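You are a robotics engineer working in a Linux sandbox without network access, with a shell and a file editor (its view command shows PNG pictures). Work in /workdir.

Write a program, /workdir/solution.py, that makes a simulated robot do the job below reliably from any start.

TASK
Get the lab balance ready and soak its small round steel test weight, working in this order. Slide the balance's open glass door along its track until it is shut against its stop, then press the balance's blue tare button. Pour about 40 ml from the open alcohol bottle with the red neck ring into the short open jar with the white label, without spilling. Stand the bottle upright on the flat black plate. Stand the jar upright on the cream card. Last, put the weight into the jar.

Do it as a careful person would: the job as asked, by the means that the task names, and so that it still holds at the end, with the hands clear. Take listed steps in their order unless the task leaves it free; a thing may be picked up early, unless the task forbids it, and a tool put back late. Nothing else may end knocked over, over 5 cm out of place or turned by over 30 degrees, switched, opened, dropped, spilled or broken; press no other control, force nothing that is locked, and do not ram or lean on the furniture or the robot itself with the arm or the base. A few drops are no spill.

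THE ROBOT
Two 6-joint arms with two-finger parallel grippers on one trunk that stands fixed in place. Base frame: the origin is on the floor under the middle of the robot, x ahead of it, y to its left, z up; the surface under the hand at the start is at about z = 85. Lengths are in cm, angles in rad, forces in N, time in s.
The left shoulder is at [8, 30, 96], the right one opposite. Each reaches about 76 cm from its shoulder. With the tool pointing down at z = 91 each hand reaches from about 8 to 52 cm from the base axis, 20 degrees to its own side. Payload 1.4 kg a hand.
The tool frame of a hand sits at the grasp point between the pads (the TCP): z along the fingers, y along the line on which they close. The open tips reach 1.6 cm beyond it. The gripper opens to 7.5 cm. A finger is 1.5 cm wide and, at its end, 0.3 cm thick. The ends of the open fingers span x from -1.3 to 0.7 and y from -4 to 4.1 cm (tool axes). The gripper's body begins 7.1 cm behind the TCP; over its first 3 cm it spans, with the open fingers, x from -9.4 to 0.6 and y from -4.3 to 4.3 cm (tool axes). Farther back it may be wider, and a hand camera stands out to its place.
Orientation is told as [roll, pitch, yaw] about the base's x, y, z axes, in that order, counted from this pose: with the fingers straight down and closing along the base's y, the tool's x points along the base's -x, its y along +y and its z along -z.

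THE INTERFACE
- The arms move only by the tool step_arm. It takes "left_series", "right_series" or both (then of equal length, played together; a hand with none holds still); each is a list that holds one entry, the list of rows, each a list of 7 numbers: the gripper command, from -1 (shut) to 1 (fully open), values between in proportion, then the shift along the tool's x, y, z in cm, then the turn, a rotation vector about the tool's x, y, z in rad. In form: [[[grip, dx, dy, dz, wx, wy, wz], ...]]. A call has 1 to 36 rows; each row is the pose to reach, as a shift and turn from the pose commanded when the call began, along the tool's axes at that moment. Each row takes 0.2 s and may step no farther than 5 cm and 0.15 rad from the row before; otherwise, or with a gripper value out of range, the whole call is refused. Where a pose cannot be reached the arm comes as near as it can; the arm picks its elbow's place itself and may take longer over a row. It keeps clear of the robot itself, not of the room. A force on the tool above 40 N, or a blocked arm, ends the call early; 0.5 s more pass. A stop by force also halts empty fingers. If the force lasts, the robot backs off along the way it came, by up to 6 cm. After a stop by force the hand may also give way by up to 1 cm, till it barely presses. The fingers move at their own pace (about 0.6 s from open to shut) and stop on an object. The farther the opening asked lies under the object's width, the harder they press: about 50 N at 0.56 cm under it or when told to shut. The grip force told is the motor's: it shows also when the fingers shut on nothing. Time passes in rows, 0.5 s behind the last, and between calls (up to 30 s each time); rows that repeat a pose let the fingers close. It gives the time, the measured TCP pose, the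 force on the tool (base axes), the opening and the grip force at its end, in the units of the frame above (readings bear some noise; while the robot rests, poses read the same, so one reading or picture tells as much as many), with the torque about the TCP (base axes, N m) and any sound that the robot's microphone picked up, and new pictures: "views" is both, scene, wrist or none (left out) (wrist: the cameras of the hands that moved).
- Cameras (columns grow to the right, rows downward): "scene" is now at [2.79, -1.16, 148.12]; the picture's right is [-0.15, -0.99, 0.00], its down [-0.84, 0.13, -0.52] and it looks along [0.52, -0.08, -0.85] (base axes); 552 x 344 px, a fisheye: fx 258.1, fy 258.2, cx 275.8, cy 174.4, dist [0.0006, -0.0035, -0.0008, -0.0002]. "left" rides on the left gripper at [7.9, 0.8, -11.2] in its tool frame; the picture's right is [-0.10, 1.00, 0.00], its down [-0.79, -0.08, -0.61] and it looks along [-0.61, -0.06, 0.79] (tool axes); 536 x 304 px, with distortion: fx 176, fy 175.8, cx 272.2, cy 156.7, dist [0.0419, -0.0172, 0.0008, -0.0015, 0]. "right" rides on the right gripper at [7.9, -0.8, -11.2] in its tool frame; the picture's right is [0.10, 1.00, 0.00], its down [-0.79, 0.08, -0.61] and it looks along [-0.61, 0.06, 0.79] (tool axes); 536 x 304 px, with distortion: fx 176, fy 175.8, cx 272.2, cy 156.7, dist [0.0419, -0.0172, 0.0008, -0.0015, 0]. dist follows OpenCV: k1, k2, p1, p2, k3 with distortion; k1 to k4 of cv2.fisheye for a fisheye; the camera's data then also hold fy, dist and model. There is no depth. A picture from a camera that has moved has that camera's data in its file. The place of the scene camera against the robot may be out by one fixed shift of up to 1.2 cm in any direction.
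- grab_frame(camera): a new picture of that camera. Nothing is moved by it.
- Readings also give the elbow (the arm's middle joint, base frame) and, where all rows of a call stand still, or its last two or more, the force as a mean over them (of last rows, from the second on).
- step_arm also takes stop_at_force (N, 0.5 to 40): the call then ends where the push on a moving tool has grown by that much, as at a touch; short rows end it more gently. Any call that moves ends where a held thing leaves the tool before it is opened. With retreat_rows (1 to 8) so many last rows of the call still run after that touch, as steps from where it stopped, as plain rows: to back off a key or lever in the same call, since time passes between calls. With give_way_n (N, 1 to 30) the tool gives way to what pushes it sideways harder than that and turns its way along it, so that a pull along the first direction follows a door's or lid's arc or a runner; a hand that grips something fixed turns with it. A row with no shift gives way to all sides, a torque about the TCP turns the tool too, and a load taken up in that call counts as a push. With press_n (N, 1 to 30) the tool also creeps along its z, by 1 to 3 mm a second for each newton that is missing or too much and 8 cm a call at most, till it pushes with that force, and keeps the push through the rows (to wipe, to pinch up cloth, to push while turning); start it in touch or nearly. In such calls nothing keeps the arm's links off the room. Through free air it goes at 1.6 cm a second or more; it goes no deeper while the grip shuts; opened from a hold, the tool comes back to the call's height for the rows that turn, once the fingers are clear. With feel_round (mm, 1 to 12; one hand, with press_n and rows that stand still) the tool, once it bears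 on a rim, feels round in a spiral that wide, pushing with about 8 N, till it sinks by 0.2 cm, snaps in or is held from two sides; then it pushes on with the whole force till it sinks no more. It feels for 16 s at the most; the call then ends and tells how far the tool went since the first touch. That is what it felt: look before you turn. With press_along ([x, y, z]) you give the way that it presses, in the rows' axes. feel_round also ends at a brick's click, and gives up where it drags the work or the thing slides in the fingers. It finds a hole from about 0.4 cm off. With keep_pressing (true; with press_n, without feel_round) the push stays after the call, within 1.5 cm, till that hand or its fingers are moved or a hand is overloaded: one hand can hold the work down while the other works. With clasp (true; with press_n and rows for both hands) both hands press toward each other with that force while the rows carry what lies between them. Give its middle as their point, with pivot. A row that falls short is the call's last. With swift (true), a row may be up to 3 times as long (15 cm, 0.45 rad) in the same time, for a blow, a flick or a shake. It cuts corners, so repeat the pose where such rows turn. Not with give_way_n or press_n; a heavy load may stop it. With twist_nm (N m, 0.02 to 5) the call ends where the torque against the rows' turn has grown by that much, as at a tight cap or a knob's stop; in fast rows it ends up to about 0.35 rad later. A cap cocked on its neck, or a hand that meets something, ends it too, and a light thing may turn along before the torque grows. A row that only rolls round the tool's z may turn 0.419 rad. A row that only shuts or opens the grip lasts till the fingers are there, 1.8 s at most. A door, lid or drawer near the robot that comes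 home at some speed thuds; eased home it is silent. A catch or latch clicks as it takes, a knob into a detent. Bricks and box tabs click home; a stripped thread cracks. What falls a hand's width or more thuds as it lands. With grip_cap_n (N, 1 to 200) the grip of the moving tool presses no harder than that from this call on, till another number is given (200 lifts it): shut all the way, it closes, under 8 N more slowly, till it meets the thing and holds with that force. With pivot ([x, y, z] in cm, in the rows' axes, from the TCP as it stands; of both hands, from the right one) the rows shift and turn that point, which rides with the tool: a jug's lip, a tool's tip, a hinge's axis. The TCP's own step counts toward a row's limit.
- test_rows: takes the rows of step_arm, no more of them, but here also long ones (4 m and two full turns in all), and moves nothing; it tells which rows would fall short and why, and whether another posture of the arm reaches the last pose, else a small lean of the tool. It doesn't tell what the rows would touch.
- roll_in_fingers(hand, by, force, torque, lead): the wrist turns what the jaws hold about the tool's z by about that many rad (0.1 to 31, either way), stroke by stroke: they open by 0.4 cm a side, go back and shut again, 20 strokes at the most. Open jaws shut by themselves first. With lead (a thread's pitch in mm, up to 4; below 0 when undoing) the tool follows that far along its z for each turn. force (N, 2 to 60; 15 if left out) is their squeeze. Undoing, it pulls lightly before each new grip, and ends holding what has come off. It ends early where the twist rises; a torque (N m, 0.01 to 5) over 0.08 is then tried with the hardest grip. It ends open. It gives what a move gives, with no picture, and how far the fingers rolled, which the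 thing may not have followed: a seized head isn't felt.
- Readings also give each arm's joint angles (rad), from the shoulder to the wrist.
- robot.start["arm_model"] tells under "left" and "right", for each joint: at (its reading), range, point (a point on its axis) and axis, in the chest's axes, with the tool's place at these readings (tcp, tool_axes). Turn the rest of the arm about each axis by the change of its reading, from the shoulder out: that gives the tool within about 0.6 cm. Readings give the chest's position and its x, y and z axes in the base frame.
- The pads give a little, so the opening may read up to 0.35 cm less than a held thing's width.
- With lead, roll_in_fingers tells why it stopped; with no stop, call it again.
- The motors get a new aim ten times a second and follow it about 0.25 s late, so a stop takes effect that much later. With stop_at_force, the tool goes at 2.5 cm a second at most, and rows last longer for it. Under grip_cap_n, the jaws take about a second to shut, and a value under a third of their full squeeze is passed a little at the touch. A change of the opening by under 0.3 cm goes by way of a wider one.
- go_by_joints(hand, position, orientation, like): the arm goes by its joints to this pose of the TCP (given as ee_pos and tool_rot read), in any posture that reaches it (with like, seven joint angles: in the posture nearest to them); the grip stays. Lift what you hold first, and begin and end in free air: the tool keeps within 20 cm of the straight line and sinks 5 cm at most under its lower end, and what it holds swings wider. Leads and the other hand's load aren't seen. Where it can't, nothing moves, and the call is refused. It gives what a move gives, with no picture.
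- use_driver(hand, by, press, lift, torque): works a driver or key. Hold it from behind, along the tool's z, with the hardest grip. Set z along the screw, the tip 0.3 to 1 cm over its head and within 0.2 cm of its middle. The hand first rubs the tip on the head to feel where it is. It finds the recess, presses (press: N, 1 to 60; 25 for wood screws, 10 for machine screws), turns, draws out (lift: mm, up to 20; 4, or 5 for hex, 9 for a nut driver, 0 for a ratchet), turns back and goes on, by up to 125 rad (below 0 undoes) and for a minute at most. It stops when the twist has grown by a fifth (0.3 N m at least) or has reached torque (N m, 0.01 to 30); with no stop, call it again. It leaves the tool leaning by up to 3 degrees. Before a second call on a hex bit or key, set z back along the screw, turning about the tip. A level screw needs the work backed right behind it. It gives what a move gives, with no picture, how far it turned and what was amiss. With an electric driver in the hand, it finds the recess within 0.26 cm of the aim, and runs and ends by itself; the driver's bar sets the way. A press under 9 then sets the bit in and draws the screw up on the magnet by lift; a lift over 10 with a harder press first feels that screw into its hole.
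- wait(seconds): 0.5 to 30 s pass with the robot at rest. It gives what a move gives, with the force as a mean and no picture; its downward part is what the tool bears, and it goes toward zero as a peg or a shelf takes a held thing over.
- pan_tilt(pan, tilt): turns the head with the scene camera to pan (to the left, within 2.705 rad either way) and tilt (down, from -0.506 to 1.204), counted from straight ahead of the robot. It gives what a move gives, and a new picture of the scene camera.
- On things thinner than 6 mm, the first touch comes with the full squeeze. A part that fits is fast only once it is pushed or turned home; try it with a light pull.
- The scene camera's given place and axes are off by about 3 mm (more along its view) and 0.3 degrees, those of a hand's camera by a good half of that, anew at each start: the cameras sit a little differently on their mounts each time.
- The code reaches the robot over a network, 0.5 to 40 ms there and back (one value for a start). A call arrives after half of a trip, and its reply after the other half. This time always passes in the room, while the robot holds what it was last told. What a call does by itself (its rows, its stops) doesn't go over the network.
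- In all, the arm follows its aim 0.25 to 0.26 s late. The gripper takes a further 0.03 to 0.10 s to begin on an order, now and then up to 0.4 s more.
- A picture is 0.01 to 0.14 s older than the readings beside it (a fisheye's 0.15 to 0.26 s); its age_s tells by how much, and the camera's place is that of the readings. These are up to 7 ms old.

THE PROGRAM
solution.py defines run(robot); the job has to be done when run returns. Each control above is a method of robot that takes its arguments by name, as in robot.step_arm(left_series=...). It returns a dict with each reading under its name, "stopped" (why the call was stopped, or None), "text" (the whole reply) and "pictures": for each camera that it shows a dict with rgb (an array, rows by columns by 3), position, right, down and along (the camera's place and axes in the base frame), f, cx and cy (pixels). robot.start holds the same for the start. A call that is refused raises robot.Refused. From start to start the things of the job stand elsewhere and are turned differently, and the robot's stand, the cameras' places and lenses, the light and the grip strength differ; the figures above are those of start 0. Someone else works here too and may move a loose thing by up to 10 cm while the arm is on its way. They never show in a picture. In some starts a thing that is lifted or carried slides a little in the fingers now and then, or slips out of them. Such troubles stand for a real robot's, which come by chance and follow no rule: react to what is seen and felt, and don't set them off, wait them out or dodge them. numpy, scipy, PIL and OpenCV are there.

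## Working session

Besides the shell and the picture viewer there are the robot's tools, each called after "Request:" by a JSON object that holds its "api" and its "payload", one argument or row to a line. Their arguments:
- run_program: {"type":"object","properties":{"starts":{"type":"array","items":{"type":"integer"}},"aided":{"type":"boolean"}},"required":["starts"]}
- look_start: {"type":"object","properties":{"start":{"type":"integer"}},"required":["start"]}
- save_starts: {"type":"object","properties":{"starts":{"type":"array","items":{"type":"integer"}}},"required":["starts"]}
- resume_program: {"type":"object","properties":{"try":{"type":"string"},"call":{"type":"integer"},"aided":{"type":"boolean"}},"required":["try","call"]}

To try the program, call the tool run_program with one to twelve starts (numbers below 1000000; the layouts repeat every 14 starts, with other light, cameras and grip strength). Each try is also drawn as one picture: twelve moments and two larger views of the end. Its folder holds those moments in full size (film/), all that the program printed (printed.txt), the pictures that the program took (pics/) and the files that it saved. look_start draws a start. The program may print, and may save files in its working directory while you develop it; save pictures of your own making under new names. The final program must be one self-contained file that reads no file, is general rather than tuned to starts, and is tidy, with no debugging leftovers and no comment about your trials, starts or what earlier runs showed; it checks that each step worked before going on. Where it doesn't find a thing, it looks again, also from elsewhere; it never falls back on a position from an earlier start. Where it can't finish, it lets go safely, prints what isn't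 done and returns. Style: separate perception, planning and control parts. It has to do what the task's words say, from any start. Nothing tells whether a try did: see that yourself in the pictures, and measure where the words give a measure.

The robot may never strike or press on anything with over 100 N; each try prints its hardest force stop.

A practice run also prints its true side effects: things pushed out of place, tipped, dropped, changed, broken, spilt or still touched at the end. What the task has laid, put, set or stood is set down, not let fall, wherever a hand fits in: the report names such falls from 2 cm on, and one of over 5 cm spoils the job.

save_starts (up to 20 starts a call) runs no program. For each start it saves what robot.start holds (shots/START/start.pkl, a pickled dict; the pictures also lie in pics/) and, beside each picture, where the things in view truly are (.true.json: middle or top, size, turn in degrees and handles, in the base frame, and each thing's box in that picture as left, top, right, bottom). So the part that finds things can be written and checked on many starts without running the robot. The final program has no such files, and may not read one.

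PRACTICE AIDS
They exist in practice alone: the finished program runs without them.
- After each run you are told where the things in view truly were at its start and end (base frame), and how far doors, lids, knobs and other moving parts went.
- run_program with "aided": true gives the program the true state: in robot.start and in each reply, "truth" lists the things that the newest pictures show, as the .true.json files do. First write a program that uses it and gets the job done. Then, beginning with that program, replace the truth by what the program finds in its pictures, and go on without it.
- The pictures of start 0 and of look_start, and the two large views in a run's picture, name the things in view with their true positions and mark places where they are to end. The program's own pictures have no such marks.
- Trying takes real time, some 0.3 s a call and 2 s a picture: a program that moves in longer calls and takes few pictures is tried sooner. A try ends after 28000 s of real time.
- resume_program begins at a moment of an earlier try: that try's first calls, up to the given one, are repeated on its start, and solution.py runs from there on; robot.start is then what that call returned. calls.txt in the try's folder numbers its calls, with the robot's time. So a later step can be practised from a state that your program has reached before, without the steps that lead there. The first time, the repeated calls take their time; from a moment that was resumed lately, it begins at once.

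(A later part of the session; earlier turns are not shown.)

```bash
cd /workdir && wc -l src/*.py && cat src/4_job.py
```

```text
   196 src/0_base.py
    51 src/1a_camera.py
   121 src/1b_bodies.py
   168 src/1c_edges.py
    75 src/1d_belief.py
   150 src/1e_colours.py
   319 src/1f_scene.py
   174 src/2a_model.py
   264 src/2b_plan.py
   141 src/3_control.py
   461 src/4_job.py
  2120 total
# ======================================================================================
# The job
# ======================================================================================

class Dropped(Failed):
    """The held thing has left the fingers."""


class Worker:
    """Looks, moves, takes and sets down, using the three parts above."""

    HEAD_TILT = 0.85
    EMPTY = 0.3

    def __init__(self, robot):
        self.link = Link(robot)
        chest = np.array(robot.start["chest position"])
        self.scene = Scene({side: Kinematics(robot.start["arm_model"][side], chest) for side in SIDES},
                           {side: self.link.pose(side) for side in SIDES})
        self.arms = {side: Arm(self.link, self.scene.arms[side]) for side in SIDES}
        self.pan, self.calibrated, self.origin, self.newest = 0.0, set(), None, {}

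    @property
    def world(self):
        return World(self.scene)

    @property
    def planner(self):
        return Planner(self.world)

    def place(self, name):
        return self.scene.thing(name).pose.p

    def hold(self, arm):
        """How this arm holds a thing, or None."""
        held = self.scene.held
        if held and held.side == arm.side:
            return Hold.of(held.name, self.scene.thing(held.name).pose, arm.pose)
        return None

    def check_hold(self):
        held = self.scene.held
        if held and self.arms[held.side].opening < self.EMPTY:
            raise Dropped(f"the {held.name} slipped out of the fingers")

    def picture(self, source):
        self.check_hold()
        return Look(source, self.link.call("grab_frame", camera=source)["pictures"][source])

    def look(self, source):
        """Observe with a camera, unless that was done since the robot last moved."""
        key = source, self.link.readings["time"]
        if key not in self.newest:
            self.newest = {key: self.picture(source)}
            self.scene.observe(self.newest[key])
            if source == "scene":
                self.scene.find_moved(self.newest[key])
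        return self.newest[key]

    def head_pictures(self):
        """Pictures from the head's camera: straight at the bench first, then turned other ways."""
        for turn, tilt in ((0, 0), (-0.35, -0.1), (0.35, -0.1), (0, 0.2)):
            reply = self.link.call("pan_tilt", pan=self.pan + turn, tilt=self.HEAD_TILT + tilt)
            yield Look("scene", reply["pictures"]["scene"])

    def face_bench(self):
        if norm(np.array(self.link.readings["head pan, tilt"]) - (self.pan, self.HEAD_TILT)) > 0.05:
            self.link.call("pan_tilt", pan=self.pan, tilt=self.HEAD_TILT)

    def survey(self):
        """Take the hands up and out of the view, and find the things."""
        for arm in self.arms.values():
            start = level(arm.pose.p)
            arm.move(Pose(start + UP * (BENCH + 12.5), arm.pose.R),
                     Pose(start + (-10, 0, BENCH + 16), aim(0, 28 * DEG)), speed=18.0)
            arm.follow(sweep(arm.kinematics, arm.pose, parked(arm.kinematics)), speed=18.0)
        self.pan = mat_bearing(next(self.head_pictures()).view)
        for look in self.head_pictures():
            self.scene.survey(look)
            if set(TEMPLATES) - set(self.scene.rests) <= {"beaker"}:
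                break
        self.face_bench()
        if "balance" not in self.scene.rests:
            raise Failed("the balance cannot be found")

    def search(self, name):
        """Look for a thing all over the bench, with the head's camera and then with the hands'."""
        around = self.place(name if name in self.scene.rests else "balance")
        for arm in self.arms.values():
            self.withdraw(arm, BENCH + 18)
        found = any(self.scene.find(look, name, around) or self.scene.find(look, name) for look in self.head_pictures())
        self.face_bench()
        for arm in sorted(self.arms.values(), key=lambda arm: norm(arm.kinematics.base - around)):
            for pose in [] if found or self.hold(arm) else self.planner.lookouts(arm.side, around):
                self.travel(self.ready(arm.side), pose)
                look = self.look(arm.side)
                if self.scene.find(look, name, around, 25.0):
                    return
        if not found:
            raise Failed(f"the {name} cannot be found")

    def confirm(self, name, arm=None):
        """Whether a thing is still in its place. If it is not, it is found anew."""
        if name not in self.scene.rests:
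            self.search(name)
            return False
        before, looks = self.place(name), []
        for source in ([arm.side] if arm else []) + ["scene"]:
            looks.append(self.look(source))
            if looks[-1].seen[name]:
                break
        else:
            if arm and looks[0].seen[name] is False and self.scene.find(looks[0], name, before):
                self.scene.observe(looks[0])
            elif any(look.seen[name] is False for look in looks):
                self.search(name)
                return False
            else:
                self.scene.find(looks[-1], name, before, elsewhere=True)
        return norm(self.place(name) - before) < 1.5

    def travel(self, arm, goal, watched=None, lowest=0.0):
        """Go to a pose by a free way; False if, seen from on the way, the watched thing has moved."""
        for _ in range(3):
            hold = self.hold(arm)
            path = self.planner.route(arm.side, arm.pose, goal, arm.opening, hold, lowest)
            to_go = lengths_along(path)[-1] - lengths_along(path)
            halts = [np.argmax(to_go < rest) for rest in (18, 8) if watched and to_go[0] > rest + 5]
            for first, last in zip([0] + halts, halts + [len(to_go)]):
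                if first and not self.confirm(watched, arm):
                    return False
                arrived = arm.follow(at(path, slice(first, last + 1)), *((8.0, 0.45) if hold else (18.0, 0.7)))
                self.check_hold()
                if not arrived:
                    break
            if arrived or norm(arm.pose.p - goal.p) < 1.5:
                return True
        raise Failed(f"the {arm.side} hand cannot get to where it is needed")

    def align(self, arm, goal, watched=None, tolerance=0.2):
        """Bring the tool to goal() by turns of moving and looking; False if the watched thing has moved."""
        for _ in range(3):
            arm.settle(goal(), 0.7 * tolerance, tries=3)
            if not watched:
                self.look(arm.side)
            elif not self.confirm(watched, arm):
                return False
            if norm(arm.pose.p - goal().p) < tolerance:
                break
        return norm(arm.pose.p - goal().p) < 3 * tolerance

    def _over_origin(self, arm, height):
        """The pose that has the held thing so high over the spot from which it was taken."""
        hold, (spot, R) = self.hold(arm), self.origin
        return hold.over(spot + height * UP, R if hold.name == "weight" else hold.upright(bearing(R[:, 2])))

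    def withdraw(self, arm, lowest=0.0):
        """Take an arm out of the way: to where it waits, or with a thing to where that was taken."""
        goal = self._over_origin(arm, CARRYING_HEIGHT) if self.hold(arm) else parked(arm.kinematics)
        if norm(arm.pose.p - goal.p) > 3:
            self.travel(arm, goal, lowest=0.0 if self.hold(arm) else lowest)

    def ready(self, side):
        """The arm of this side, with the other out of its way and its errors known."""
        arm = self.arms[side]
        for other in self.arms.values():
            if other is not arm and not self.hold(other):
                self.withdraw(other)
        if side not in self.calibrated:
            good = 0
            for pose in self.planner.lookouts(side, self.place("balance")):
                self.travel(arm, pose)
                good += self.scene.calibrate(self.picture(side))
                if good == 2:
                    break
            if not good:
                raise Failed(f"the {side} hand's camera does not show the things where they should be")
            self.calibrated.add(side)
        return arm

    def holding(self, name, *uses):
        """The arm that holds a thing, which is picked up first if need be, in a way that suits these uses."""
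        for _ in range(6):
            if self.scene.held:
                return self.arms[self.scene.held.side]
            self.confirm(name)
            grasp = self.planner.take(name, uses)
            if grasp is None:
                raise Failed(f"no hand can take the {name} in a way that serves")
            arm = self.ready(grasp.side)
            arm.set_opening(GRIPS[name][0])
            if self.travel(arm, shifted(grasp.near, self.place(name) - grasp.foot), name):
                self._grip(arm, name, grasp)
        raise Failed(f"the {name} could not be picked up")

    def _grip(self, arm, name, grasp):
        """Slide the fingers round a thing, shut them and lift it; the hand goes back if that fails."""
        def goal(share):
            return shifted(between(grasp.near, grasp.pose, share), self.place(name) - grasp.foot)

        if not self.align(arm, partial(goal, 0), name, 0.4):
            return
        near = goal(0)
        if all(self.align(arm, partial(goal, share), name) for share in (0.5, 1)):
            arm.set_opening(0)
            if -0.6 < arm.opening - WIDTHS[name] < 1.2:
                self.origin = Pose(level(self.place(name)) + BENCH * UP, arm.pose.R)
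                self.scene.take(arm.side, name)
                arm.move(shifted(arm.pose, CARRYING_HEIGHT * UP), speed=4.0, force=UP * LOADS[name])
                self.look(arm.side)
                return
            arm.set_opening(GRIPS[name][0])
        if norm(arm.pose.p - near.p) < 12:
            arm.move(near, speed=6.0)

    def set_down(self, arm, pose):
        """Lower the held thing, which pose(height) has so high over its place; let go and draw the hand back."""
        name = self.scene.held.name
        self.align(arm, partial(pose, 0.7), tolerance=0.25)
        for depth in (0.2, 0.6, 1.2):
            arm.move(pose(-depth), speed=2.0, force=(0, 0, 0))
            self.look(arm.side)
            if arm.pose.p[2] < pose(0.3).p[2]:
                break
        self.scene.release(0.25, shifted(STANDING, UP * (carried(pose(0), self.hold(arm).foot)[2] - BENCH)))
        arm.move(arm.pose, fresh=True)
        arm.set_opening(GRIPS[name][0])
        arm.move(backed_off(name, shifted(arm.pose, 0.2 * UP)), speed=5.0)

    def put_back(self, arm):
        self.withdraw(arm)
        self.set_down(arm, partial(self._over_origin, arm))

    def recover(self):
        """After a slip: open the hand, draw it back and find the thing again."""
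        arm, name = self.arms[self.scene.held.side], self.scene.held.name
        self.scene.release(1.5)
        arm.set_opening(GRIPS[name][0])
        arm.move(backed_off(name, arm.pose), speed=5.0, force=(0, 0, 0), fresh=True)
        self.search(name)

    def stand_down(self):
        """Set down what is held, and take both hands clear of the bench."""
        if self.scene.held:
            arm = self.arms[self.scene.held.side]
            if arm.opening < self.EMPTY:
                self.scene.release(1.5)
            else:
                self.put_back(arm)
        for arm in self.arms.values():
            self.withdraw(arm)


class Job(Worker):
    """The steps of the task. Each checks its result, tries again if need be, and raises Failed at last."""

    def shut_door(self):
        for _ in range(4):
            plan = self.planner.door()
            if plan is None:
                raise Failed("no hand reaches the door's knob")
            arm = self.ready(plan.side)
            if self._push_door(arm, plan.R):
                return
        raise Failed("the door does not stay shut")

    def _push_door(self, arm, R):
        def pose(behind, out):
            """Behind the knob as it stands now."""
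            return behind_knob(self.world.balance, R, self.world.balance.gap + behind, out)

        def at_stop(short, out=0.0):
            return behind_knob(self.world.balance, R, short, out)

        arm.set_opening(3.0)
        self.travel(arm, pose(1.2, 6))
        self.align(arm, partial(pose, 1.2, 5), tolerance=0.6)
        self.align(arm, partial(pose, 1.2, 2.5), tolerance=0.3)
        arm.set_opening(0)
        self.align(arm, partial(pose, 1.2, 0))
        along = self.world.balance.axes[:, 0]
        if self.world.balance.gap > 2.5:
            arm.move(at_stop(2.0), speed=4.0)
            self.scene.expect_gap((at_stop(0).p - arm.pose.p) @ along, 0.4)
            self.look(arm.side)
        arm.move(at_stop(0.8), speed=1.0)
        arm.move(at_stop(-0.2), speed=0.35)
        arm.move(at_stop(-0.2), speed=0.4, force=2.5 * along)
        short = (at_stop(0).p - arm.pose.p) @ along
        stopped = abs(short) < 0.7
        self.scene.expect_gap(0, 0.3 if stopped else 3.0)
        arm.move(at_stop(short + 0.3), speed=3.0, force=(0, 0, 0), fresh=True)
        arm.move(at_stop(short + 1.0, 0.2), at_stop(short + 1.2, 5), speed=5.0)
        arm.set_opening(3.0)
        for source in (arm.side, "scene"):
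            if self.look(source).seen.get("knob"):
                return stopped and self.world.balance.gap < 0.4
        self.scene.expect_gap(Balance.TRACK / 2, 3.0)
        self.withdraw(arm)
        return self.look("scene").seen.get("knob") and self.world.balance.gap < 0.4

    def tare(self):
        for force in (3.0, 4.0, 5.0, 6.0):
            plan = self.planner.button()
            if plan is None:
                raise Failed("no hand reaches the tare button")
            if self._press_button(self.ready(plan.side), plan.R, force):
                return
        raise Failed("the tare button does not click")

    def _press_button(self, arm, R, force):
        def pose(height):
            return over_button(self.world.balance, R, height)

        normal = self.world.balance.axes @ Balance.PANEL_NORMAL
        arm.set_opening(3.0)
        self.travel(arm, pose(4))
        self.align(arm, partial(pose, 4), tolerance=0.6)
        self.align(arm, partial(pose, 2), tolerance=0.25)
        arm.set_opening(0)
        aligned, clicks = self.align(arm, partial(pose, 0.9), tolerance=0.17), self.link.clicks
        if aligned:
            arm.move(pose(-0.2), speed=1.5)
            arm.move(pose(-0.2), speed=2.0, force=-force * normal)
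            arm.move(pose(0.3), speed=4.0, force=(0, 0, 0), fresh=True)
        arm.move(pose(4), speed=6.0)
        return self.link.clicks > clicks

    def pour(self):
        self.confirm("jar")
        self.confirm("plate")
        for _ in range(6):
            arm = self.holding("bottle", Planner.pour, Planner.placing)
            plan = self._holds_well(arm) and self.planner.pour(arm.side, self.hold(arm))
            if not plan:
                self.put_back(arm)
            elif self.travel(arm, plan.pose(self.hold(arm), self.place("jar"), 0.0), "jar"):
                poured, jar = self._pour_out(arm, plan)
                self._tip(arm, plan, jar, 0.0, 0.5)
                if poured:
                    return
        raise Failed("the bottle's lip could not be brought over the jar")

    def _holds_well(self, arm):
        """Whether the fingers still have the bottle by its belly."""
        hold = self.hold(arm)
        return arm.opening > WIDTHS["bottle"] - 0.6 and -hold.foot @ hold.axis < 8.6

    def _tilt(self):
        return np.arccos(self.scene.thing("bottle").pose.R[2, 2].clip(-1, 1))

    def _tip(self, arm, plan, jar, tilt, spin):
        path = plan.pose(self.hold(arm), jar, np.linspace(self._tilt(), tilt, 16))
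        arm.follow(blended(arm.pose, path), 6.0, spin)

    def _pour_out(self, arm, plan):
        """Tip the bottle until it can keep no more than is to stay in it. Tells whether it did, and over what place."""
        def pose(tilt):
            return plan.pose(self.hold(arm), self.place("jar"), tilt)

        for tilt, tolerance in ((0, 0.8), (35, 0.6), (55, 0.35), (71, 0.2)):
            jar = self.place("jar")
            self._tip(arm, plan, jar, tilt * DEG, 0.35)
            if not (self.align(arm, partial(pose, tilt * DEG), "jar", tolerance) and self._holds_well(arm)):
                return False, jar
        goal = FIRST_DROP + AMOUNT / POURED_PER_TILT
        for _ in range(6):
            self._tip(arm, plan, self.place("jar"), min(goal, max(self._tilt() + 3 * DEG, FIRST_DROP + 2 * DEG)), 0.05)
            self.look(arm.side)
            if self._tilt() > goal - 0.3 * DEG:
                self.link.call("wait", seconds=4.0)
                self.look(arm.side)
                if self._tilt() > goal - 0.5 * DEG:
                    break
        poured = (self._tilt() - FIRST_DROP) * POURED_PER_TILT
        if abs(poured - AMOUNT) > 10:
            print(f"About {poured:.0f} ml were poured, not {AMOUNT:.0f}.")
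        return True, self.place("jar")

    def stand(self, name):
        """Stand a thing on the middle of its support."""
        support = SUPPORTS[name]
        for _ in range(6):
            self.confirm(support)
            if not self.scene.held and self.confirm(name) and self._stands(name):
                return
            arm = self.holding(name, Planner.placing)
            plan = self.planner.placing(arm.side, self.hold(arm))
            if plan is None:
                raise Failed(f"the {name} cannot be brought onto the {support}")

            def pose(height):
                return self.hold(arm).standing(self.world.top(support) + height * UP, plan.heading)

            above = partial(pose, CARRYING_HEIGHT)
            if self.travel(arm, above(), support) and self.align(arm, above, support, 0.4):
                self.set_down(arm, pose)
                if self.confirm(name, arm) and self._stands(name):
                    return
        raise Failed(f"the {name} does not stand on the {support}")

    def _stands(self, name):
        off = within(self.scene.thing(SUPPORTS[name]).pose, self.place(name))[:2]
        return (abs(off) < np.array(FLATS[SUPPORTS[name]][:2]) / 2 - SHAPES[name].radius + 0.8).all()

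    def soak(self):
        arm = self.holding("weight", Planner.dipping)
        for _ in range(4):
            plan = self.planner.dipping(arm.side, self.hold(arm))
            if plan is None:
                raise Failed("the weight cannot be brought over the jar")
            if self._dip(arm, plan):
                return
        raise Failed("the weight could not be lowered into the jar")

    def _dip(self, arm, plan):
        def pose(share):
            return between(*plan.poses(self.hold(arm), arm.opening, self.place("jar")), share)

        beside = Pose(level(pose(0).p - 7 * unit(level(plan.R[:, 2]))) + UP * self._over_origin(arm, CARRYING_HEIGHT).p[2], plan.R)
        if self.planner.room(arm.side, through(beside, beside), arm.opening, self.hold(arm)).min() > 1.5:
            if not (self.travel(arm, beside, "jar") and self.confirm("jar", arm)):
                return False
        self.travel(arm, pose(0))
        above = pose(0)
        inside = all(self.align(arm, partial(pose, share), "jar", 0.18) for share in (0, 0.25, 0.65, 1))
        if inside:
            self.scene.forget("weight")
            arm.set_opening(arm.opening + 0.6)
            arm.move(above, speed=4.0, force=(0, 0, 0))
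            arm.set_opening(0)
            if arm.opening > 0.5:
                raise Failed("the weight sticks to the fingers")
        else:
            arm.move(Pose(level(arm.pose.p) + UP * above.p[2], arm.pose.R), speed=4.0)
        return inside


def run(robot):
    job = Job(robot)
    steps = [("find the things", job.survey), ("shut the door", job.shut_door), ("tare the balance", job.tare),
             ("pour the alcohol", job.pour), ("stand the bottle on the plate", partial(job.stand, "bottle")),
             ("stand the jar on the card", partial(job.stand, "jar")), ("put the weight into the jar", job.soak)]
    slips = 0
    try:
        while steps:
            try:
                steps[0][1]()
                steps.pop(0)
            except Dropped:
                slips += 1
                if slips > 3:
                    raise
                job.recover()
    except Failed as failure:
        print(f"Stopped, as {failure}. Not done: {'; '.join(name for name, _ in steps)}.")
    finally:
        try:
            job.stand_down()
        except Failed as failure:
            print(f"The hands are not clear, as {failure}.")
```

```bash
cd /workdir && cat src/0_base.py src/2a_model.py
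```

```text
"""Shut the balance's door, tare it, pour alcohol into the jar, stand both away and soak the weight.

The file has four parts: perception, planning, control, and the job that ties them together.
Lengths are in cm, angles in rad, forces in N and volumes in ml; places are in the base frame.
"""
from collections import namedtuple
from functools import partial
from itertools import product

import cv2
import numpy as np
from scipy import ndimage
from scipy.spatial import ConvexHull
from scipy.spatial.transform import Rotation

DEG = np.pi / 180
UP = np.array([0.0, 0.0, 1.0])
BENCH = 85.0
SIDES = ("left", "right")


class Failed(Exception):
    """A step could not be done."""


# ======================================================================================
# Shapes of the things
# ======================================================================================

class Round:
    """A turned shape, given by (radius, height) pairs from its foot to its top."""

    def __init__(self, *profile):
        self.profile = np.array(profile, float)
        self.radius = self.profile[:, 0].max()
        self.height = self.profile[-1, 1]

    def radius_at(self, height):
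        return np.interp(height, self.profile[:, 1], self.profile[:, 0])


SHAPES = {
    "bottle": Round((2.68, 0), (3.1, 0.34), (3.1, 9.55), (2.66, 10.1), (1.67, 10.9), (1.67, 12.8)),
    "jar": Round((2.5, 0), (2.8, 0.4), (2.8, 6.55), (2.5, 7.2), (2.35, 7.7), (2.35, 8.8)),
    "beaker": Round((3.5, 0), (3.5, 9.0), (3.8, 9.5)),
    "weight": Round((1.2, 0), (1.2, 2.43), (0.9, 2.59), (0.4, 2.6), (0.4, 3.1), (0.74, 3.23), (0.74, 3.47), (0.5, 3.6)),
}
FLATS = {"plate": (9.2, 6.2, 0.3), "card": (10.5, 7.4, 0.03)}
SUPPORTS = {"bottle": "plate", "jar": "card"}
LOADS = {"bottle": 1.5, "jar": 1.0, "weight": 1.0}
WIDTHS = {"bottle": 6.2, "jar": 5.6, "weight": 1.5}
LIP_RADIUS = 1.5
MOUTH_RADIUS = 2.15
WEIGHT_HEAD = 3.3
# The tilt at which the alcohol reaches the bottle's lip, and how much runs out with each further rad.
FIRST_DROP, POURED_PER_TILT = 76.6 * DEG, 7.8 / DEG
AMOUNT = 40.0


class Balance:
    """The balance at a place. Its own axes point to its front, out of its door, and up."""

    BUTTON = np.array([9.37, 6.02, 6.2])
    PANEL_NORMAL = np.array([0.38, 0.0, 0.925])
    KNOB_SHUT = np.array([3.0, 11.9, 19.7])
    TRACK = 10.8

    def __init__(self, x, y, yaw, gap=TRACK):
        self.origin = np.array([x, y, BENCH])
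        self.yaw = yaw
        self.axes = rot(UP * yaw)
        self.gap = gap

    def place(self, local):
        return self.origin + np.asarray(local) @ self.axes.T

    def local(self, points):
        return (points - self.origin) @ self.axes

    def knob(self, gap=None):
        return self.place(self.KNOB_SHUT - [self.gap if gap is None else gap, 0, 0])


# ======================================================================================
# Poses and paths
# ======================================================================================

Pose = namedtuple("Pose", "p R")
FINGERS_DOWN = np.diag([-1.0, 1.0, -1.0])


def norm(v):
    return np.linalg.norm(v, axis=-1)


def unit(v):
    return v / norm(v)[..., None]


def level(v):
    """The horizontal part of a vector."""
    return v * np.array([1.0, 1.0, 0.0])


def compass(heading):
    return np.array([np.cos(heading), np.sin(heading), 0.0])


def bearing(v):
    return np.arctan2(v[1], v[0])


def wrap(angle):
    return (angle + np.pi) % (2 * np.pi) - np.pi


def rot(vector):
    return Rotation.from_rotvec(vector).as_matrix()


def rotvec(matrix):
    return Rotation.from_matrix(matrix).as_rotvec()


def swing(a, b):
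    """The least rotation that takes the direction a to the direction b."""
    axis = np.cross(a, b)
    return rot(axis / max(norm(axis), 1e-9) * np.arctan2(norm(axis), a @ b))


def aim(heading, lean, roll=0.0):
    """Tool axes with the fingers raised from straight down by lean, toward heading, and rolled."""
    return rot(UP * heading) @ rot([0, -lean, 0]) @ FINGERS_DOWN @ rot(UP * roll)


def carried(pose, local):
    """Points that are given in a pose's own axes, in the base frame."""
    return pose.p + local @ pose.R.T


def within(pose, points):
    """Points of the base frame in a pose's own axes."""
    return (points - pose.p) @ pose.R


def joined(outer, inner):
    return Pose(carried(outer, inner.p), outer.R @ inner.R)


def relative(outer, pose):
    return Pose(within(outer, pose.p), outer.R.T @ pose.R)


def shifted(pose, by):
    return Pose(pose.p + by, pose.R)


def through(*poses, spacing=1.5, turn=0.08):
    """A path (a Pose of arrays) along straight lines through these poses."""
    points, axes = [poses[0].p[None]], [poses[0].R[None]]
    for a, b in zip(poses, poses[1:]):
        w = rotvec(b.R @ a.R.T)
        count = int(max(1, np.ceil(norm(b.p - a.p) / spacing), np.ceil(norm(w) / turn)))
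        s = np.arange(1, count + 1)[:, None] / count
        points.append(a.p + s * (b.p - a.p))
        axes.append(rot(s * w) @ a.R)
    return Pose(np.concatenate(points), np.concatenate(axes))


def between(a, b, share):
    return Pose(a.p + share * (b.p - a.p), b.R)


def blended(start, path):
    """A path bent so that it begins at start."""
    rest = np.linspace(1, 0, len(path.p))[:, None] ** 2
    return Pose(path.p + rest * (start.p - path.p[0]), rot(rest * rotvec(start.R @ path.R[0].T)) @ path.R)


def at(path, index):
    return Pose(path.p[index], path.R[index])


def lengths_along(path):
    return np.r_[0, np.cumsum(norm(np.diff(path.p, axis=0)))]


def circle(radius, height, count=24):
    a = np.arange(count) * 2 * np.pi / count
    return np.stack([radius * np.cos(a), radius * np.sin(a), np.full(count, height)], -1)


def lattice(xs, ys, zs):
    return np.array(list(product(xs, ys, zs)), float)




# ======================================================================================
# Planning
# ======================================================================================

class Kinematics:
    """Closed-form kinematics of one arm: a turret, three parallel joints, and two in the wrist."""

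    def __init__(self, model, chest):
        moving = [i for i, (low, high) in enumerate(model["range"]) if high > low]
        self.rest, self.limits, points, axes = (
            np.array(model[key], float)[moving] for key in ("at", "range", "point", "axis"))
        self.points, self.axes = points + chest, unit(axes)
        self.tool = Pose(np.array(model["tcp"]) + chest, rot(rotvec(np.array(model["tool_axes"]).T)))
        self.base = self.points[0]
        wrist = self.points[5] + self.axes[5] * ((self.points[4] - self.points[5]) @ self.axes[5])
        self.wrist = self.tool.R.T @ (wrist - self.tool.p)
        chain = np.vstack([self.points[1:4], wrist])
        plane = np.stack([(chain - self.base) @ np.cross(self.axes[1], UP), chain[:, 2]], -1)
        self.shoulder, self.links = plane[0], norm(np.diff(plane, axis=0))
        fingers = self.tool.R[:, 2]
        self.signs = np.round([self.axes[0] @ UP, -1, -1, -1,
                               self.axes[4] @ np.cross(fingers, self.axes[1]), self.axes[5] @ fingers])
        self.zero = self.rest - self.signs * self._solve(self.tool)[0]

    def _solve(self, pose):
        wrist = pose.p + pose.R @ self.wrist
        out = unit(level(wrist - self.base))
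        fingers = pose.R[..., 2]
        sideways = np.arcsin(np.clip((fingers * np.cross(UP, out)).sum(-1), -1, 1))
        hand = np.arctan2(fingers[..., 2], (fingers * out).sum(-1))
        upper, fore, last = self.links
        dr = norm(level(wrist - self.base)) - last * np.cos(hand) - self.shoulder[0]
        dz = wrist[..., 2] - last * np.sin(hand) - self.shoulder[1]
        bend = np.arccos(np.clip((dr ** 2 + dz ** 2 - upper ** 2 - fore ** 2) / (2 * upper * fore), -1, 1))
        rise = np.arctan2(dz, dr) + np.arctan2(fore * np.sin(bend), upper + fore * np.cos(bend))
        back = np.cos(hand)[..., None] * UP - np.sin(hand)[..., None] * out
        roll = np.arctan2((pose.R[..., 1] * back).sum(-1), -(pose.R[..., 0] * back).sum(-1))
        angles = np.stack([np.arctan2(out[..., 1], out[..., 0]), rise, -bend,
                           hand - rise + bend, sideways, roll], -1)
        shoulder = level(self.base) + self.shoulder[0] * out + self.shoulder[1] * UP
        elbow = shoulder + upper * (np.cos(rise)[..., None] * out + np.sin(rise)[..., None] * UP)
        knuckle = shoulder + dr[..., None] * out + dz[..., None] * UP
        links = [elbow + s * (knuckle - elbow) for s in (0, 0.25, 0.5, 0.75, 1)]
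        links += [(knuckle + wrist) / 2, wrist + 6 * back]
        return angles, np.stack(links, -2)

    def joints(self, pose):
        return self.zero + self.signs * self._solve(pose)[0]

    def posture(self, pose, offsets=0):
        """How far the joints' readings stay from their ends, and the middles of balls that fill the links."""
        angles, links = self._solve(pose)
        q = self.zero + self.signs * angles - offsets
        slack = np.minimum(q - self.limits[:, 0], self.limits[:, 1] - q).min(-1)
        return np.minimum(slack, -angles[..., 2] - 0.15), links

    def forward(self, q):
        """The tool's pose at these joint angles, with a point on each joint's axis and that axis."""
        R, t, points, axes = np.eye(3), np.zeros(3), [], []
        for point, axis, angle in zip(self.points, self.axes, q - self.rest):
            points.append(R @ point + t)
            axes.append(R @ axis)
            step = cv2.Rodrigues(axis * angle)[0]
            R, t = R @ step, R @ (point - step @ point) + t
        return Pose(R @ self.tool.p + t, R @ self.tool.R), np.array(points), np.array(axes)

    def heading_to(self, point):
        return bearing(point - self.base)


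LINK_RADIUS = 3.7
# Sections of a finger along the tool's z: z, x of its back edge, thickness in front and at the back.
FINGER = [(1.6, -0.6, 0.2, 0.2), (0.6, -1.5, 0.4, 0.3), (-0.6, -2.6, 0.65, 0.5), (-2.0, -3.9, 1.15, 0.8),
          (-3.2, -5.0, 1.65, 1.0), (-4.5, -7.0, 2.2, 1.3), (-5.6, -9.7, 2.5, 1.5), (-7.0, -9.7, 2.5, 1.5)]
FINGER_FRONT = 0.65
PALM = [(x, y, z, 0.0) for x in (-9.9, -6.3, -2.7, 0.9) for y in (-4.3, 0, 4.3) for z in (-6.5, -8.5)]
MOTORS = [(-4.4, 0, -11, 3), (-4.4, 0, -15, 3), (-4.4, 0, -19, 3), (-8, 0, -10, 1.8)]
CAMERA_STALK = [(1, 0, -12.2, 0.6), (3.2, 0, -12.2, 0.7), (5.4, 0, -12, 0.9), (8.7, 0, -11.7, 2.0)]


def finger_balls(opening, sides=(-1, 1), sections=FINGER):
    balls = []
    for (z, back, front_thickness, back_thickness), side in product(sections, sides):
        for s in (0, 0.5, 1):
            x = FINGER_FRONT + s * (back - FINGER_FRONT)
            thickness = front_thickness + s * (back_thickness - front_thickness)
            balls.append((x, side * (opening / 2 + thickness), z, 0.0))
        balls.append((back, side * opening / 2, z, 0.0))
    return np.array(balls)


def hand_balls(opening):
    """Balls (x, y, z, radius) in the tool's frame that stand for the hand."""
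    return np.vstack([finger_balls(opening), PALM, MOTORS, CAMERA_STALK])


def mouth_fit(hold, opening, R, radius):
    """How deep a held thing can hang in a round mouth, and the middle of that mouth from the TCP."""
    sections = ndimage.zoom(np.array(FINGER), (5, 1), order=1)
    points, fit = np.vstack([finger_balls(opening, sections=sections), hold.balls()])[:, :3] @ R.T, None
    for depth in np.arange(0.5, SHAPES["jar"].height - 0.6, 0.25):
        middle, needed = cv2.minEnclosingCircle(np.float32(points[points[:, 2] < points[:, 2].min() + depth, :2]))
        if needed > radius and fit:
            break
        fit = depth, np.r_[middle, points[:, 2].min() + depth]
    return fit


class Hold(namedtuple("Hold", "name foot axis")):
    """A thing in the fingers: the middle of its foot and its axis, in the tool's frame."""

    @classmethod
    def of(cls, name, thing, tool):
        return cls(name, within(tool, thing.p), thing.R[:, 2] @ tool.R)

    def balls(self):
        rings = [circle(radius, z, 12) for radius, z in SHAPES[self.name].profile]
        rings.append(circle(SHAPES[self.name].radius, 0.35 * SHAPES[self.name].height, 12))
        points = self.foot + np.vstack(rings) @ swing(UP, self.axis).T
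        return np.c_[points, np.zeros(len(points))]

    def upright(self, heading):
        """Tool axes that hold the thing upright with the fingers toward this heading."""
        R = swing(self.axis, UP)
        return rot(UP * (heading - bearing(np.cross(R[:, 1], UP)))) @ R

    def over(self, spot, R):
        """The pose with these tool axes that has the thing's middle over a spot and its lowest point level with it."""
        middle = R @ (self.foot + self.axis * SHAPES[self.name].height / 2)
        return Pose(spot - level(middle) - UP * (self.balls()[:, :3] @ R[2]).min(), R)

    def standing(self, foot, heading):
        return self.over(foot, self.upright(heading))


def box_distance(points, low, high):
    d = np.maximum(np.array(low) - points, points - np.array(high))
    return norm(np.maximum(d, 0)) + np.minimum(d.max(-1), 0)


class World:
    """What the scene holds at one moment, as the planner needs it."""

    def __init__(self, scene):
        self.balance = Balance(*scene.belief["balance"], scene.belief["gap"][0])
        self.things = {name: scene.thing(name).pose for name in scene.resting() if name != "balance"}
        self.clutter = scene.clutter
        self.kinematics = {side: arm.kinematics for side, arm in scene.arms.items()}
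        self.offsets = {side: scene.belief[side, "offsets"] for side in SIDES}

    def top(self, name):
        """The middle of a flat thing's upper face."""
        return self.things[name].p + UP * FLATS[name][2]

    def distance(self, points, skip=()):
        """From each point to the nearest known obstacle above the bench."""
        distances = [np.full(points.shape[:-1], 50.0)]
        if "balance" not in skip:
            q = self.balance.local(points)
            panel = (q - Balance.BUTTON) @ Balance.PANEL_NORMAL + 0.25
            distances += [box_distance(q, (-16.6, -10.6, 0), (6.5, 10.6, 31)),
                          np.maximum(box_distance(q, (5, -10.3, 0), (16.8, 10.3, 8)), panel),
                          box_distance(q, (-11.2 - self.balance.gap, 9.6, 8), (0, 10.5, 30))]
            if "knob" not in skip:
                distances.append(norm(points - self.balance.knob()) - 1.0)
        for name in (set(self.things) & set(SHAPES)) - set(skip):
            q = within(self.things[name], points)
            out, over = norm(q[..., :2]) - SHAPES[name].radius_at(q[..., 2]), q[..., 2] - SHAPES[name].height
            distances.append(np.where((out > 0) & (over > 0), np.hypot(out, over), np.maximum(out, over)))
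        return np.min(distances, 0)
```

```bash
cd /workdir && cat src/2b_plan.py
```

```text
OPEN = 7.5
# How each thing is taken: the opening, the leans to try with what each costs, and the approach's length.
GRIPS = {
    "bottle": (OPEN, {68: 0.0, 62: 0.3, 74: 0.5}, 7.0),
    "jar": (OPEN, {50: 0.0, 58: 0.1, 66: 0.3, 40: 0.4, 72: 0.8}, 7.0),
    "weight": (5.0, {30: 0.0, 22: 0.2, 38: 0.1, 44: 0.3, 50: 0.6, 56: 1.2}, 4.5),
}
WEIGHT_PINCH = np.array([0.15, 0.0, 1.2])
KNOB_BY_FINGERS = np.array([-0.3, 0.0, 0.85])
CARRYING_HEIGHT = 2.2

Grasp = namedtuple("Grasp", "score side foot near pose")
Placing = namedtuple("Placing", "score heading")
Reach = namedtuple("Reach", "score side R")


def grasp_pose(name, foot, heading, lean):
    R = aim(heading, lean)
    if name == "weight":
        return Pose(foot + UP * WEIGHT_HEAD - R @ WEIGHT_PINCH, R)
    height = max(6.8 if name == "bottle" else 4.6, 3.9 - (R @ CAMERA_STALK[-1][:3])[2])
    return Pose(foot + UP * height + 0.2 * compass(heading), R)


def backed_off(name, pose):
    """The pose from which the fingers slide round a thing, or to which they leave it."""
    fingers = pose.R[:, 2]
    return shifted(pose, -GRIPS[name][2] * (fingers if name == "weight" else unit(level(fingers)) - 0.1 * UP))


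def behind_knob(balance, R, gap, out=0.0):
    """The pose in which the side of the shut fingers touches the back of the knob."""
    return Pose(balance.knob(gap) + balance.axes @ (-1.05, out, 0) - R @ KNOB_BY_FINGERS, R)


def over_button(balance, R, height):
    """The pose that has the leading corner of the shut fingertips this high over the button's middle."""
    normal = balance.axes @ Balance.PANEL_NORMAL
    corner = np.array([np.clip(-2.5 * R[:, 0] @ normal, -0.55, 0.55), 0, 1.55])
    return Pose(balance.place(Balance.BUTTON) + height * normal - R @ corner, R)


class Pour(namedtuple("Pour", "score heading way lift")):
    """Tipping the bottle along the level direction way, its lip ending lift above the jar's mouth."""

    def pose(self, hold, jar, tilt):
        upright, degrees = hold.upright(self.heading), np.asarray(tilt) / DEG
        lip = hold.foot + SHAPES["bottle"].height * hold.axis + LIP_RADIUS * upright.T @ self.way
        back = np.interp(degrees, (0, 30, 55, 70), (8.0, 5.0, 1.8, 0.6))
        above = (np.interp(degrees, (0, 30, 55, 70, 78), (6.2, 6.2, 2.8, 0.7, 0))
                 + np.interp(degrees, (0, 55), (0, self.lift)))
        place = jar + UP * (SHAPES["jar"].height + above[..., None]) - self.way * back[..., None]
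        R = rot(np.asarray(tilt)[..., None] * np.cross(UP, self.way)) @ upright
        return Pose(place - R @ lip, R)


class Dip(namedtuple("Dip", "score R")):
    """Lowering the held weight through the jar's mouth with these tool axes."""

    def poses(self, hold, opening, jar):
        """The pose just above the mouth and the deepest one."""
        depth, mouth = mouth_fit(hold, opening + 0.4, self.R, MOUTH_RADIUS - 0.3)
        deep = Pose(jar + UP * SHAPES["jar"].height - mouth, self.R)
        return shifted(deep, UP * (depth + 1.5)), deep


def best_of(options):
    options = [option for option in options if option is not None]
    return max(options, key=lambda option: option.score) if options else None


def parked(kinematics):
    """Where a hand waits: beside its shoulder, out of the other's way and of the head's view."""
    heading = 60 * DEG * np.sign(kinematics.base[1])
    return Pose(level(kinematics.base) + 24 * compass(heading) + UP * (BENCH + 16), aim(heading, 28 * DEG))


def sweep(kinematics, a, b):
    """A path from a to b that swings about the shoulder."""
    base = level(kinematics.base)
    first, turn = bearing(a.p - base), wrap(bearing(b.p - base) - bearing(a.p - base))
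    back, radii = rot(-UP * turn), norm(level(np.array([a.p, b.p]) - base))
    straight = through(a, Pose(base + back @ (b.p - base), back @ b.R))
    s = np.linspace(0, 1, max(len(straight.p), int(abs(turn) * max(*radii, 20) / 1.5) + 2))
    radius = np.interp(s, (0, 1), radii)
    points = np.stack([base[0] + radius * np.cos(first + s * turn), base[1] + radius * np.sin(first + s * turn),
                       a.p[2] + s * (b.p[2] - a.p[2])], -1)
    return Pose(points, rot(s[:, None] * turn * UP) @ rot(s[:, None] * rotvec(back @ b.R @ a.R.T)) @ a.R)


class Planner:
    """Chooses hands, poses and paths that are in reach and clear of what the world holds."""

    def __init__(self, world):
        self.world, self.kinematics = world, world.kinematics

    def slack(self, side, path):
        return self.kinematics[side].posture(path, self.world.offsets[side])[0].min()

    def room(self, side, path, opening, hold=None, skip=()):
        """The room at each pose of a path, in cm; a joint near its end counts as little room."""
        balls = hand_balls(opening)
        if hold is not None:
            balls, skip = np.vstack([balls, hold.balls()]), skip + (hold.name,)
        slack, links = self.kinematics[side].posture(path, self.world.offsets[side])
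        points = np.concatenate([path.p[:, None] + np.einsum("nij,kj->nki", path.R, balls[:, :3]), links], 1)
        radii = np.r_[balls[:, 3], np.full(links.shape[1], LINK_RADIUS)]
        known = np.minimum(self.world.distance(points, skip), points[..., 2] - BENCH + 1.0) - radii
        # The clutter also holds the room that is merely hidden, so it may be grazed as a last resort.
        clutter = self.world.clutter.distance(points) - radii
        return np.minimum(np.minimum(known, np.maximum(clutter, 0.7 + 0.2 * clutter)).min(1), (slack - 0.03) * 25)

    def headings(self, side, point, span, step):
        """Headings round the straight one from the shoulder, each with its offset in degrees."""
        straight = self.kinematics[side].heading_to(point)
        return [(straight + offset * DEG, abs(offset)) for offset in range(-span, span + 1, step)]

    def lookouts(self, side, point):
        """Poses in free air from which the hand's camera looks over the bench toward a point."""
        base, straight = level(self.kinematics[side].base), self.kinematics[side].heading_to(point)
        for turn, reach, lean, height in ((0, 30, 28, 17), (-8, 36, 42, 20), (12, 27, 22, 15), (-18, 27, 32, 18),
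                                          (6, 23, 15, 14), (20, 33, 38, 22)):
            heading = straight + turn * DEG
            pose = Pose(base + reach * compass(heading) + UP * (BENCH + height), aim(heading, lean * DEG))
            if self.room(side, through(pose, pose), OPEN).min() > 2.5:
                yield pose

    def _detour(self, side, pose, height, reach, style):
        base = level(self.kinematics[side].base)
        out = level(pose.p - base)
        far = base + unit(out) * min(norm(out), reach) + UP * max(pose.p[2], height)
        R = aim(bearing(out), 55 * DEG) if style == "straighten" else pose.R
        corner = level(far) + UP * pose.p[2] if style == "back" else level(pose.p) + UP * far[2]
        return [pose] + ([Pose(corner, pose.R)] if style in ("back", "up") else []) + [Pose(far, R)]

    def route(self, side, start, goal, opening, hold=None, lowest=0.0):
        """The cheapest path with room to spare. A held thing stays upright, and low where it can."""
        if hold is None:
            heights, styles = BENCH + np.array([0, 12, 17, 22]), ("slant", "up", "back", "straighten")
        else:
            under = (hold.balls()[:, :3] @ start.R[2]).min()
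            heights, styles = BENCH - under + np.array([CARRYING_HEIGHT, 6, 12, 16]), ("up", "back")
        options = []
        for height, reach, first, last in product(heights, (99, 58, 50, 42, 34, 26), styles, styles):
            out = self._detour(side, start, max(height, lowest), reach, first)
            back = self._detour(side, goal, max(height, lowest), reach, last)[::-1]
            corners = np.array([pose.p for pose in out + back])
            cost = norm(np.diff(corners, axis=0)).sum() + 6 * ((first == "straighten") + (last == "straighten"))
            options.append((round(cost + (3 * height if hold else 0), 2), out, back))
        best, tried = (-np.inf, None), set()
        for cost, out, back in sorted(options, key=lambda option: option[0]):
            key = tuple(np.round([pose.p for pose in out + back], 1).ravel()) + (cost,)
            if key in tried:
                continue
            tried.add(key)
            parts = [through(*out), sweep(self.kinematics[side], out[-1], back[0]), through(*back)]
            path = Pose(np.concatenate([x.p for x in parts]), np.concatenate([x.R for x in parts]))
            room, gone = self.room(side, path, opening, hold), lengths_along(path)
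            wanted = np.minimum(2.5, np.minimum(room[0] + 0.2 * gone, room[-1] + 0.2 * (gone[-1] - gone)) - 0.3)
            spare = (room - wanted).min()
            if spare >= 0:
                return path
            if spare > best[0] and room.min() > min(0.6, room[0] - 0.2, room[-1] - 0.2):
                best = (spare, path)
        if best[1] is None:
            raise Failed(f"there is no free way for the {side} hand")
        return best[1]

    def door(self):
        """The hand and tool axes with which to push the door shut by its knob."""
        balance, options = self.world.balance, []
        for side, offset, lean in product(SIDES, range(-35, 36, 5), (70, 78, 86, 94)):
            R = aim(bearing(-balance.axes[:, 1]) + offset * DEG, lean * DEG)
            corners = (balance.gap + 1.5, 6), (balance.gap + 1.5, 0), (-2, 0), (0, 6)
            path = through(*[behind_knob(balance, R, gap, out) for gap, out in corners], spacing=3)
            room = self.room(side, shifted(path, 1.5 * balance.axes[:, 1]), 3.0, skip=("knob",)).min()
            reach = (self.slack(side, shifted(path, -0.6 * balance.axes[:, 1])) - 0.03) * 25
            if min(room, reach) > 0.5:
                options.append(Reach(min(room, 1.5) + min(reach / 2, 3) - abs(offset) / 12 - abs(lean - 78) / 40,
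                                     side, R))
        return best_of(options)

    def button(self):
        """The hand and tool axes with which to press the tare button with shut fingertips."""
        balance, options = self.world.balance, []
        normal = balance.axes @ Balance.PANEL_NORMAL
        for side in SIDES:
            for (heading, offset), lean, roll in product(self.headings(side, balance.place(Balance.BUTTON), 45, 15),
                                                         range(20, 71, 5), (0, -40, 40, -80, 80)):
                R = aim(heading, lean * DEG, roll * DEG)
                path = through(over_button(balance, R, 4), over_button(balance, R, 0), spacing=4)
                slack = self.slack(side, shifted(path, -1.5 * normal))
                if slack > 0.12:
                    room = self.room(side, shifted(path, 2 * normal), 0.0).min()
                    around = self.room(side, path, 3.0, skip=("balance",)).min()
                    slant = np.arccos(-R[:, 2] @ normal) / DEG
                    if min(room, around) > 0.7:
                        options.append(Reach(min(room, 1.6) + min(around, 3) + min(slack * 6, 2) - slant / 20
                                             - abs(roll) / 80 - offset / 90, side, R))
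        return best_of(options)

    def grasp(self, side, name, lean):
        """The best way for this hand to take a standing thing with this lean (degrees)."""
        foot, options = self.world.things[name].p, []
        for heading, offset in self.headings(side, foot, 48, 8):
            pose = grasp_pose(name, foot, heading, lean * DEG)
            path = through(backed_off(name, pose), pose, shifted(pose, 2.5 * UP), spacing=2.5)
            room = self.room(side, path, GRIPS[name][0], skip=(name,)).min()
            if room > 0.3:
                options.append(Grasp(min(room, 2.5) - offset / 60, side, foot, at(path, 0), pose))
        return best_of(options)

    def take(self, name, uses):
        """The best grasp of a thing after which each of uses(planner, side, hold) still has a plan."""
        options = []
        for side, (lean, cost) in product(SIDES, GRIPS[name][1].items()):
            grasp = self.grasp(side, name, lean)
            if grasp is not None:
                plans = [use(self, side, Hold.of(name, self.world.things[name], grasp.pose)) for use in uses]
                if all(plans):
                    scores = [grasp.score] + [plan.score for plan in plans]
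                    options.append(grasp._replace(score=min(scores) + np.mean(scores) - 2 * cost))
        return best_of(options)

    def placing(self, side, hold, foot=None):
        """The best heading for this hand to stand the held thing on its support, or at foot, and leave it."""
        foot, options = self.world.top(SUPPORTS[hold.name]) if foot is None else foot, []
        for heading, offset in self.headings(side, foot, 48, 8):
            pose = hold.standing(foot, heading)
            path = through(shifted(pose, 2 * UP), pose, backed_off(hold.name, pose), spacing=2.5)
            room = min(self.room(side, path, GRIPS[hold.name][0], skip=(hold.name,)).min(),
                       self.room(side, at(path, slice(1)), GRIPS[hold.name][0], hold).min() + 0.5)
            if room > 0.3:
                options.append(Placing(min(room, 2.5) - offset / 60, heading))
        return best_of(options)

    def dipping(self, side, hold):
        """The best way for this hand to lower the held weight into the jar."""
        jar, options = self.world.things["jar"].p, []
        for heading, offset in self.headings(side, jar, 40, 8):
            dip = Dip(0, hold.upright(heading))
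            room = self.room(side, through(*dip.poses(hold, 1.4, jar), spacing=3.5), 3.0, hold, skip=("jar",)).min()
            if room > 0.3:
                options.append(dip._replace(score=min(room, 2.5) - offset / 60))
        return best_of(options)

    def pour(self, side, hold):
        """The best way to tip the held bottle over the jar, with the stream clear of the fingers."""
        jar, tilts, options = self.world.things["jar"].p, np.array([0, 15, 30, 45, 55, 65, 72, 80, 86]) * DEG, []
        for (heading, offset), turn, forward in product(self.headings(side, jar, 75, 15), (-1, 1), (25, 35, 45)):
            for lift in (1.8, 2.3, 2.8, 3.3, 3.8):
                plan = Pour(0, heading, compass(heading + turn * (90 - forward) * DEG), lift)
                path = plan.pose(hold, jar, tilts)
                slack = self.slack(side, path)
                if slack < 0.12:
                    break
                if self.room(side, path, 6.2, hold).min() > 0.8:
                    room = self.room(side, path, 6.2, hold, skip=("jar",)).min()
                    options.append(plan._replace(score=min(room, 2.5) + min(slack * 4, 1.2) - 1.2 - offset / 150
                                                 - (lift - 1.8) / 2 - max(0, 40 - forward) / 25))
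                    break
        return best_of(options)
```

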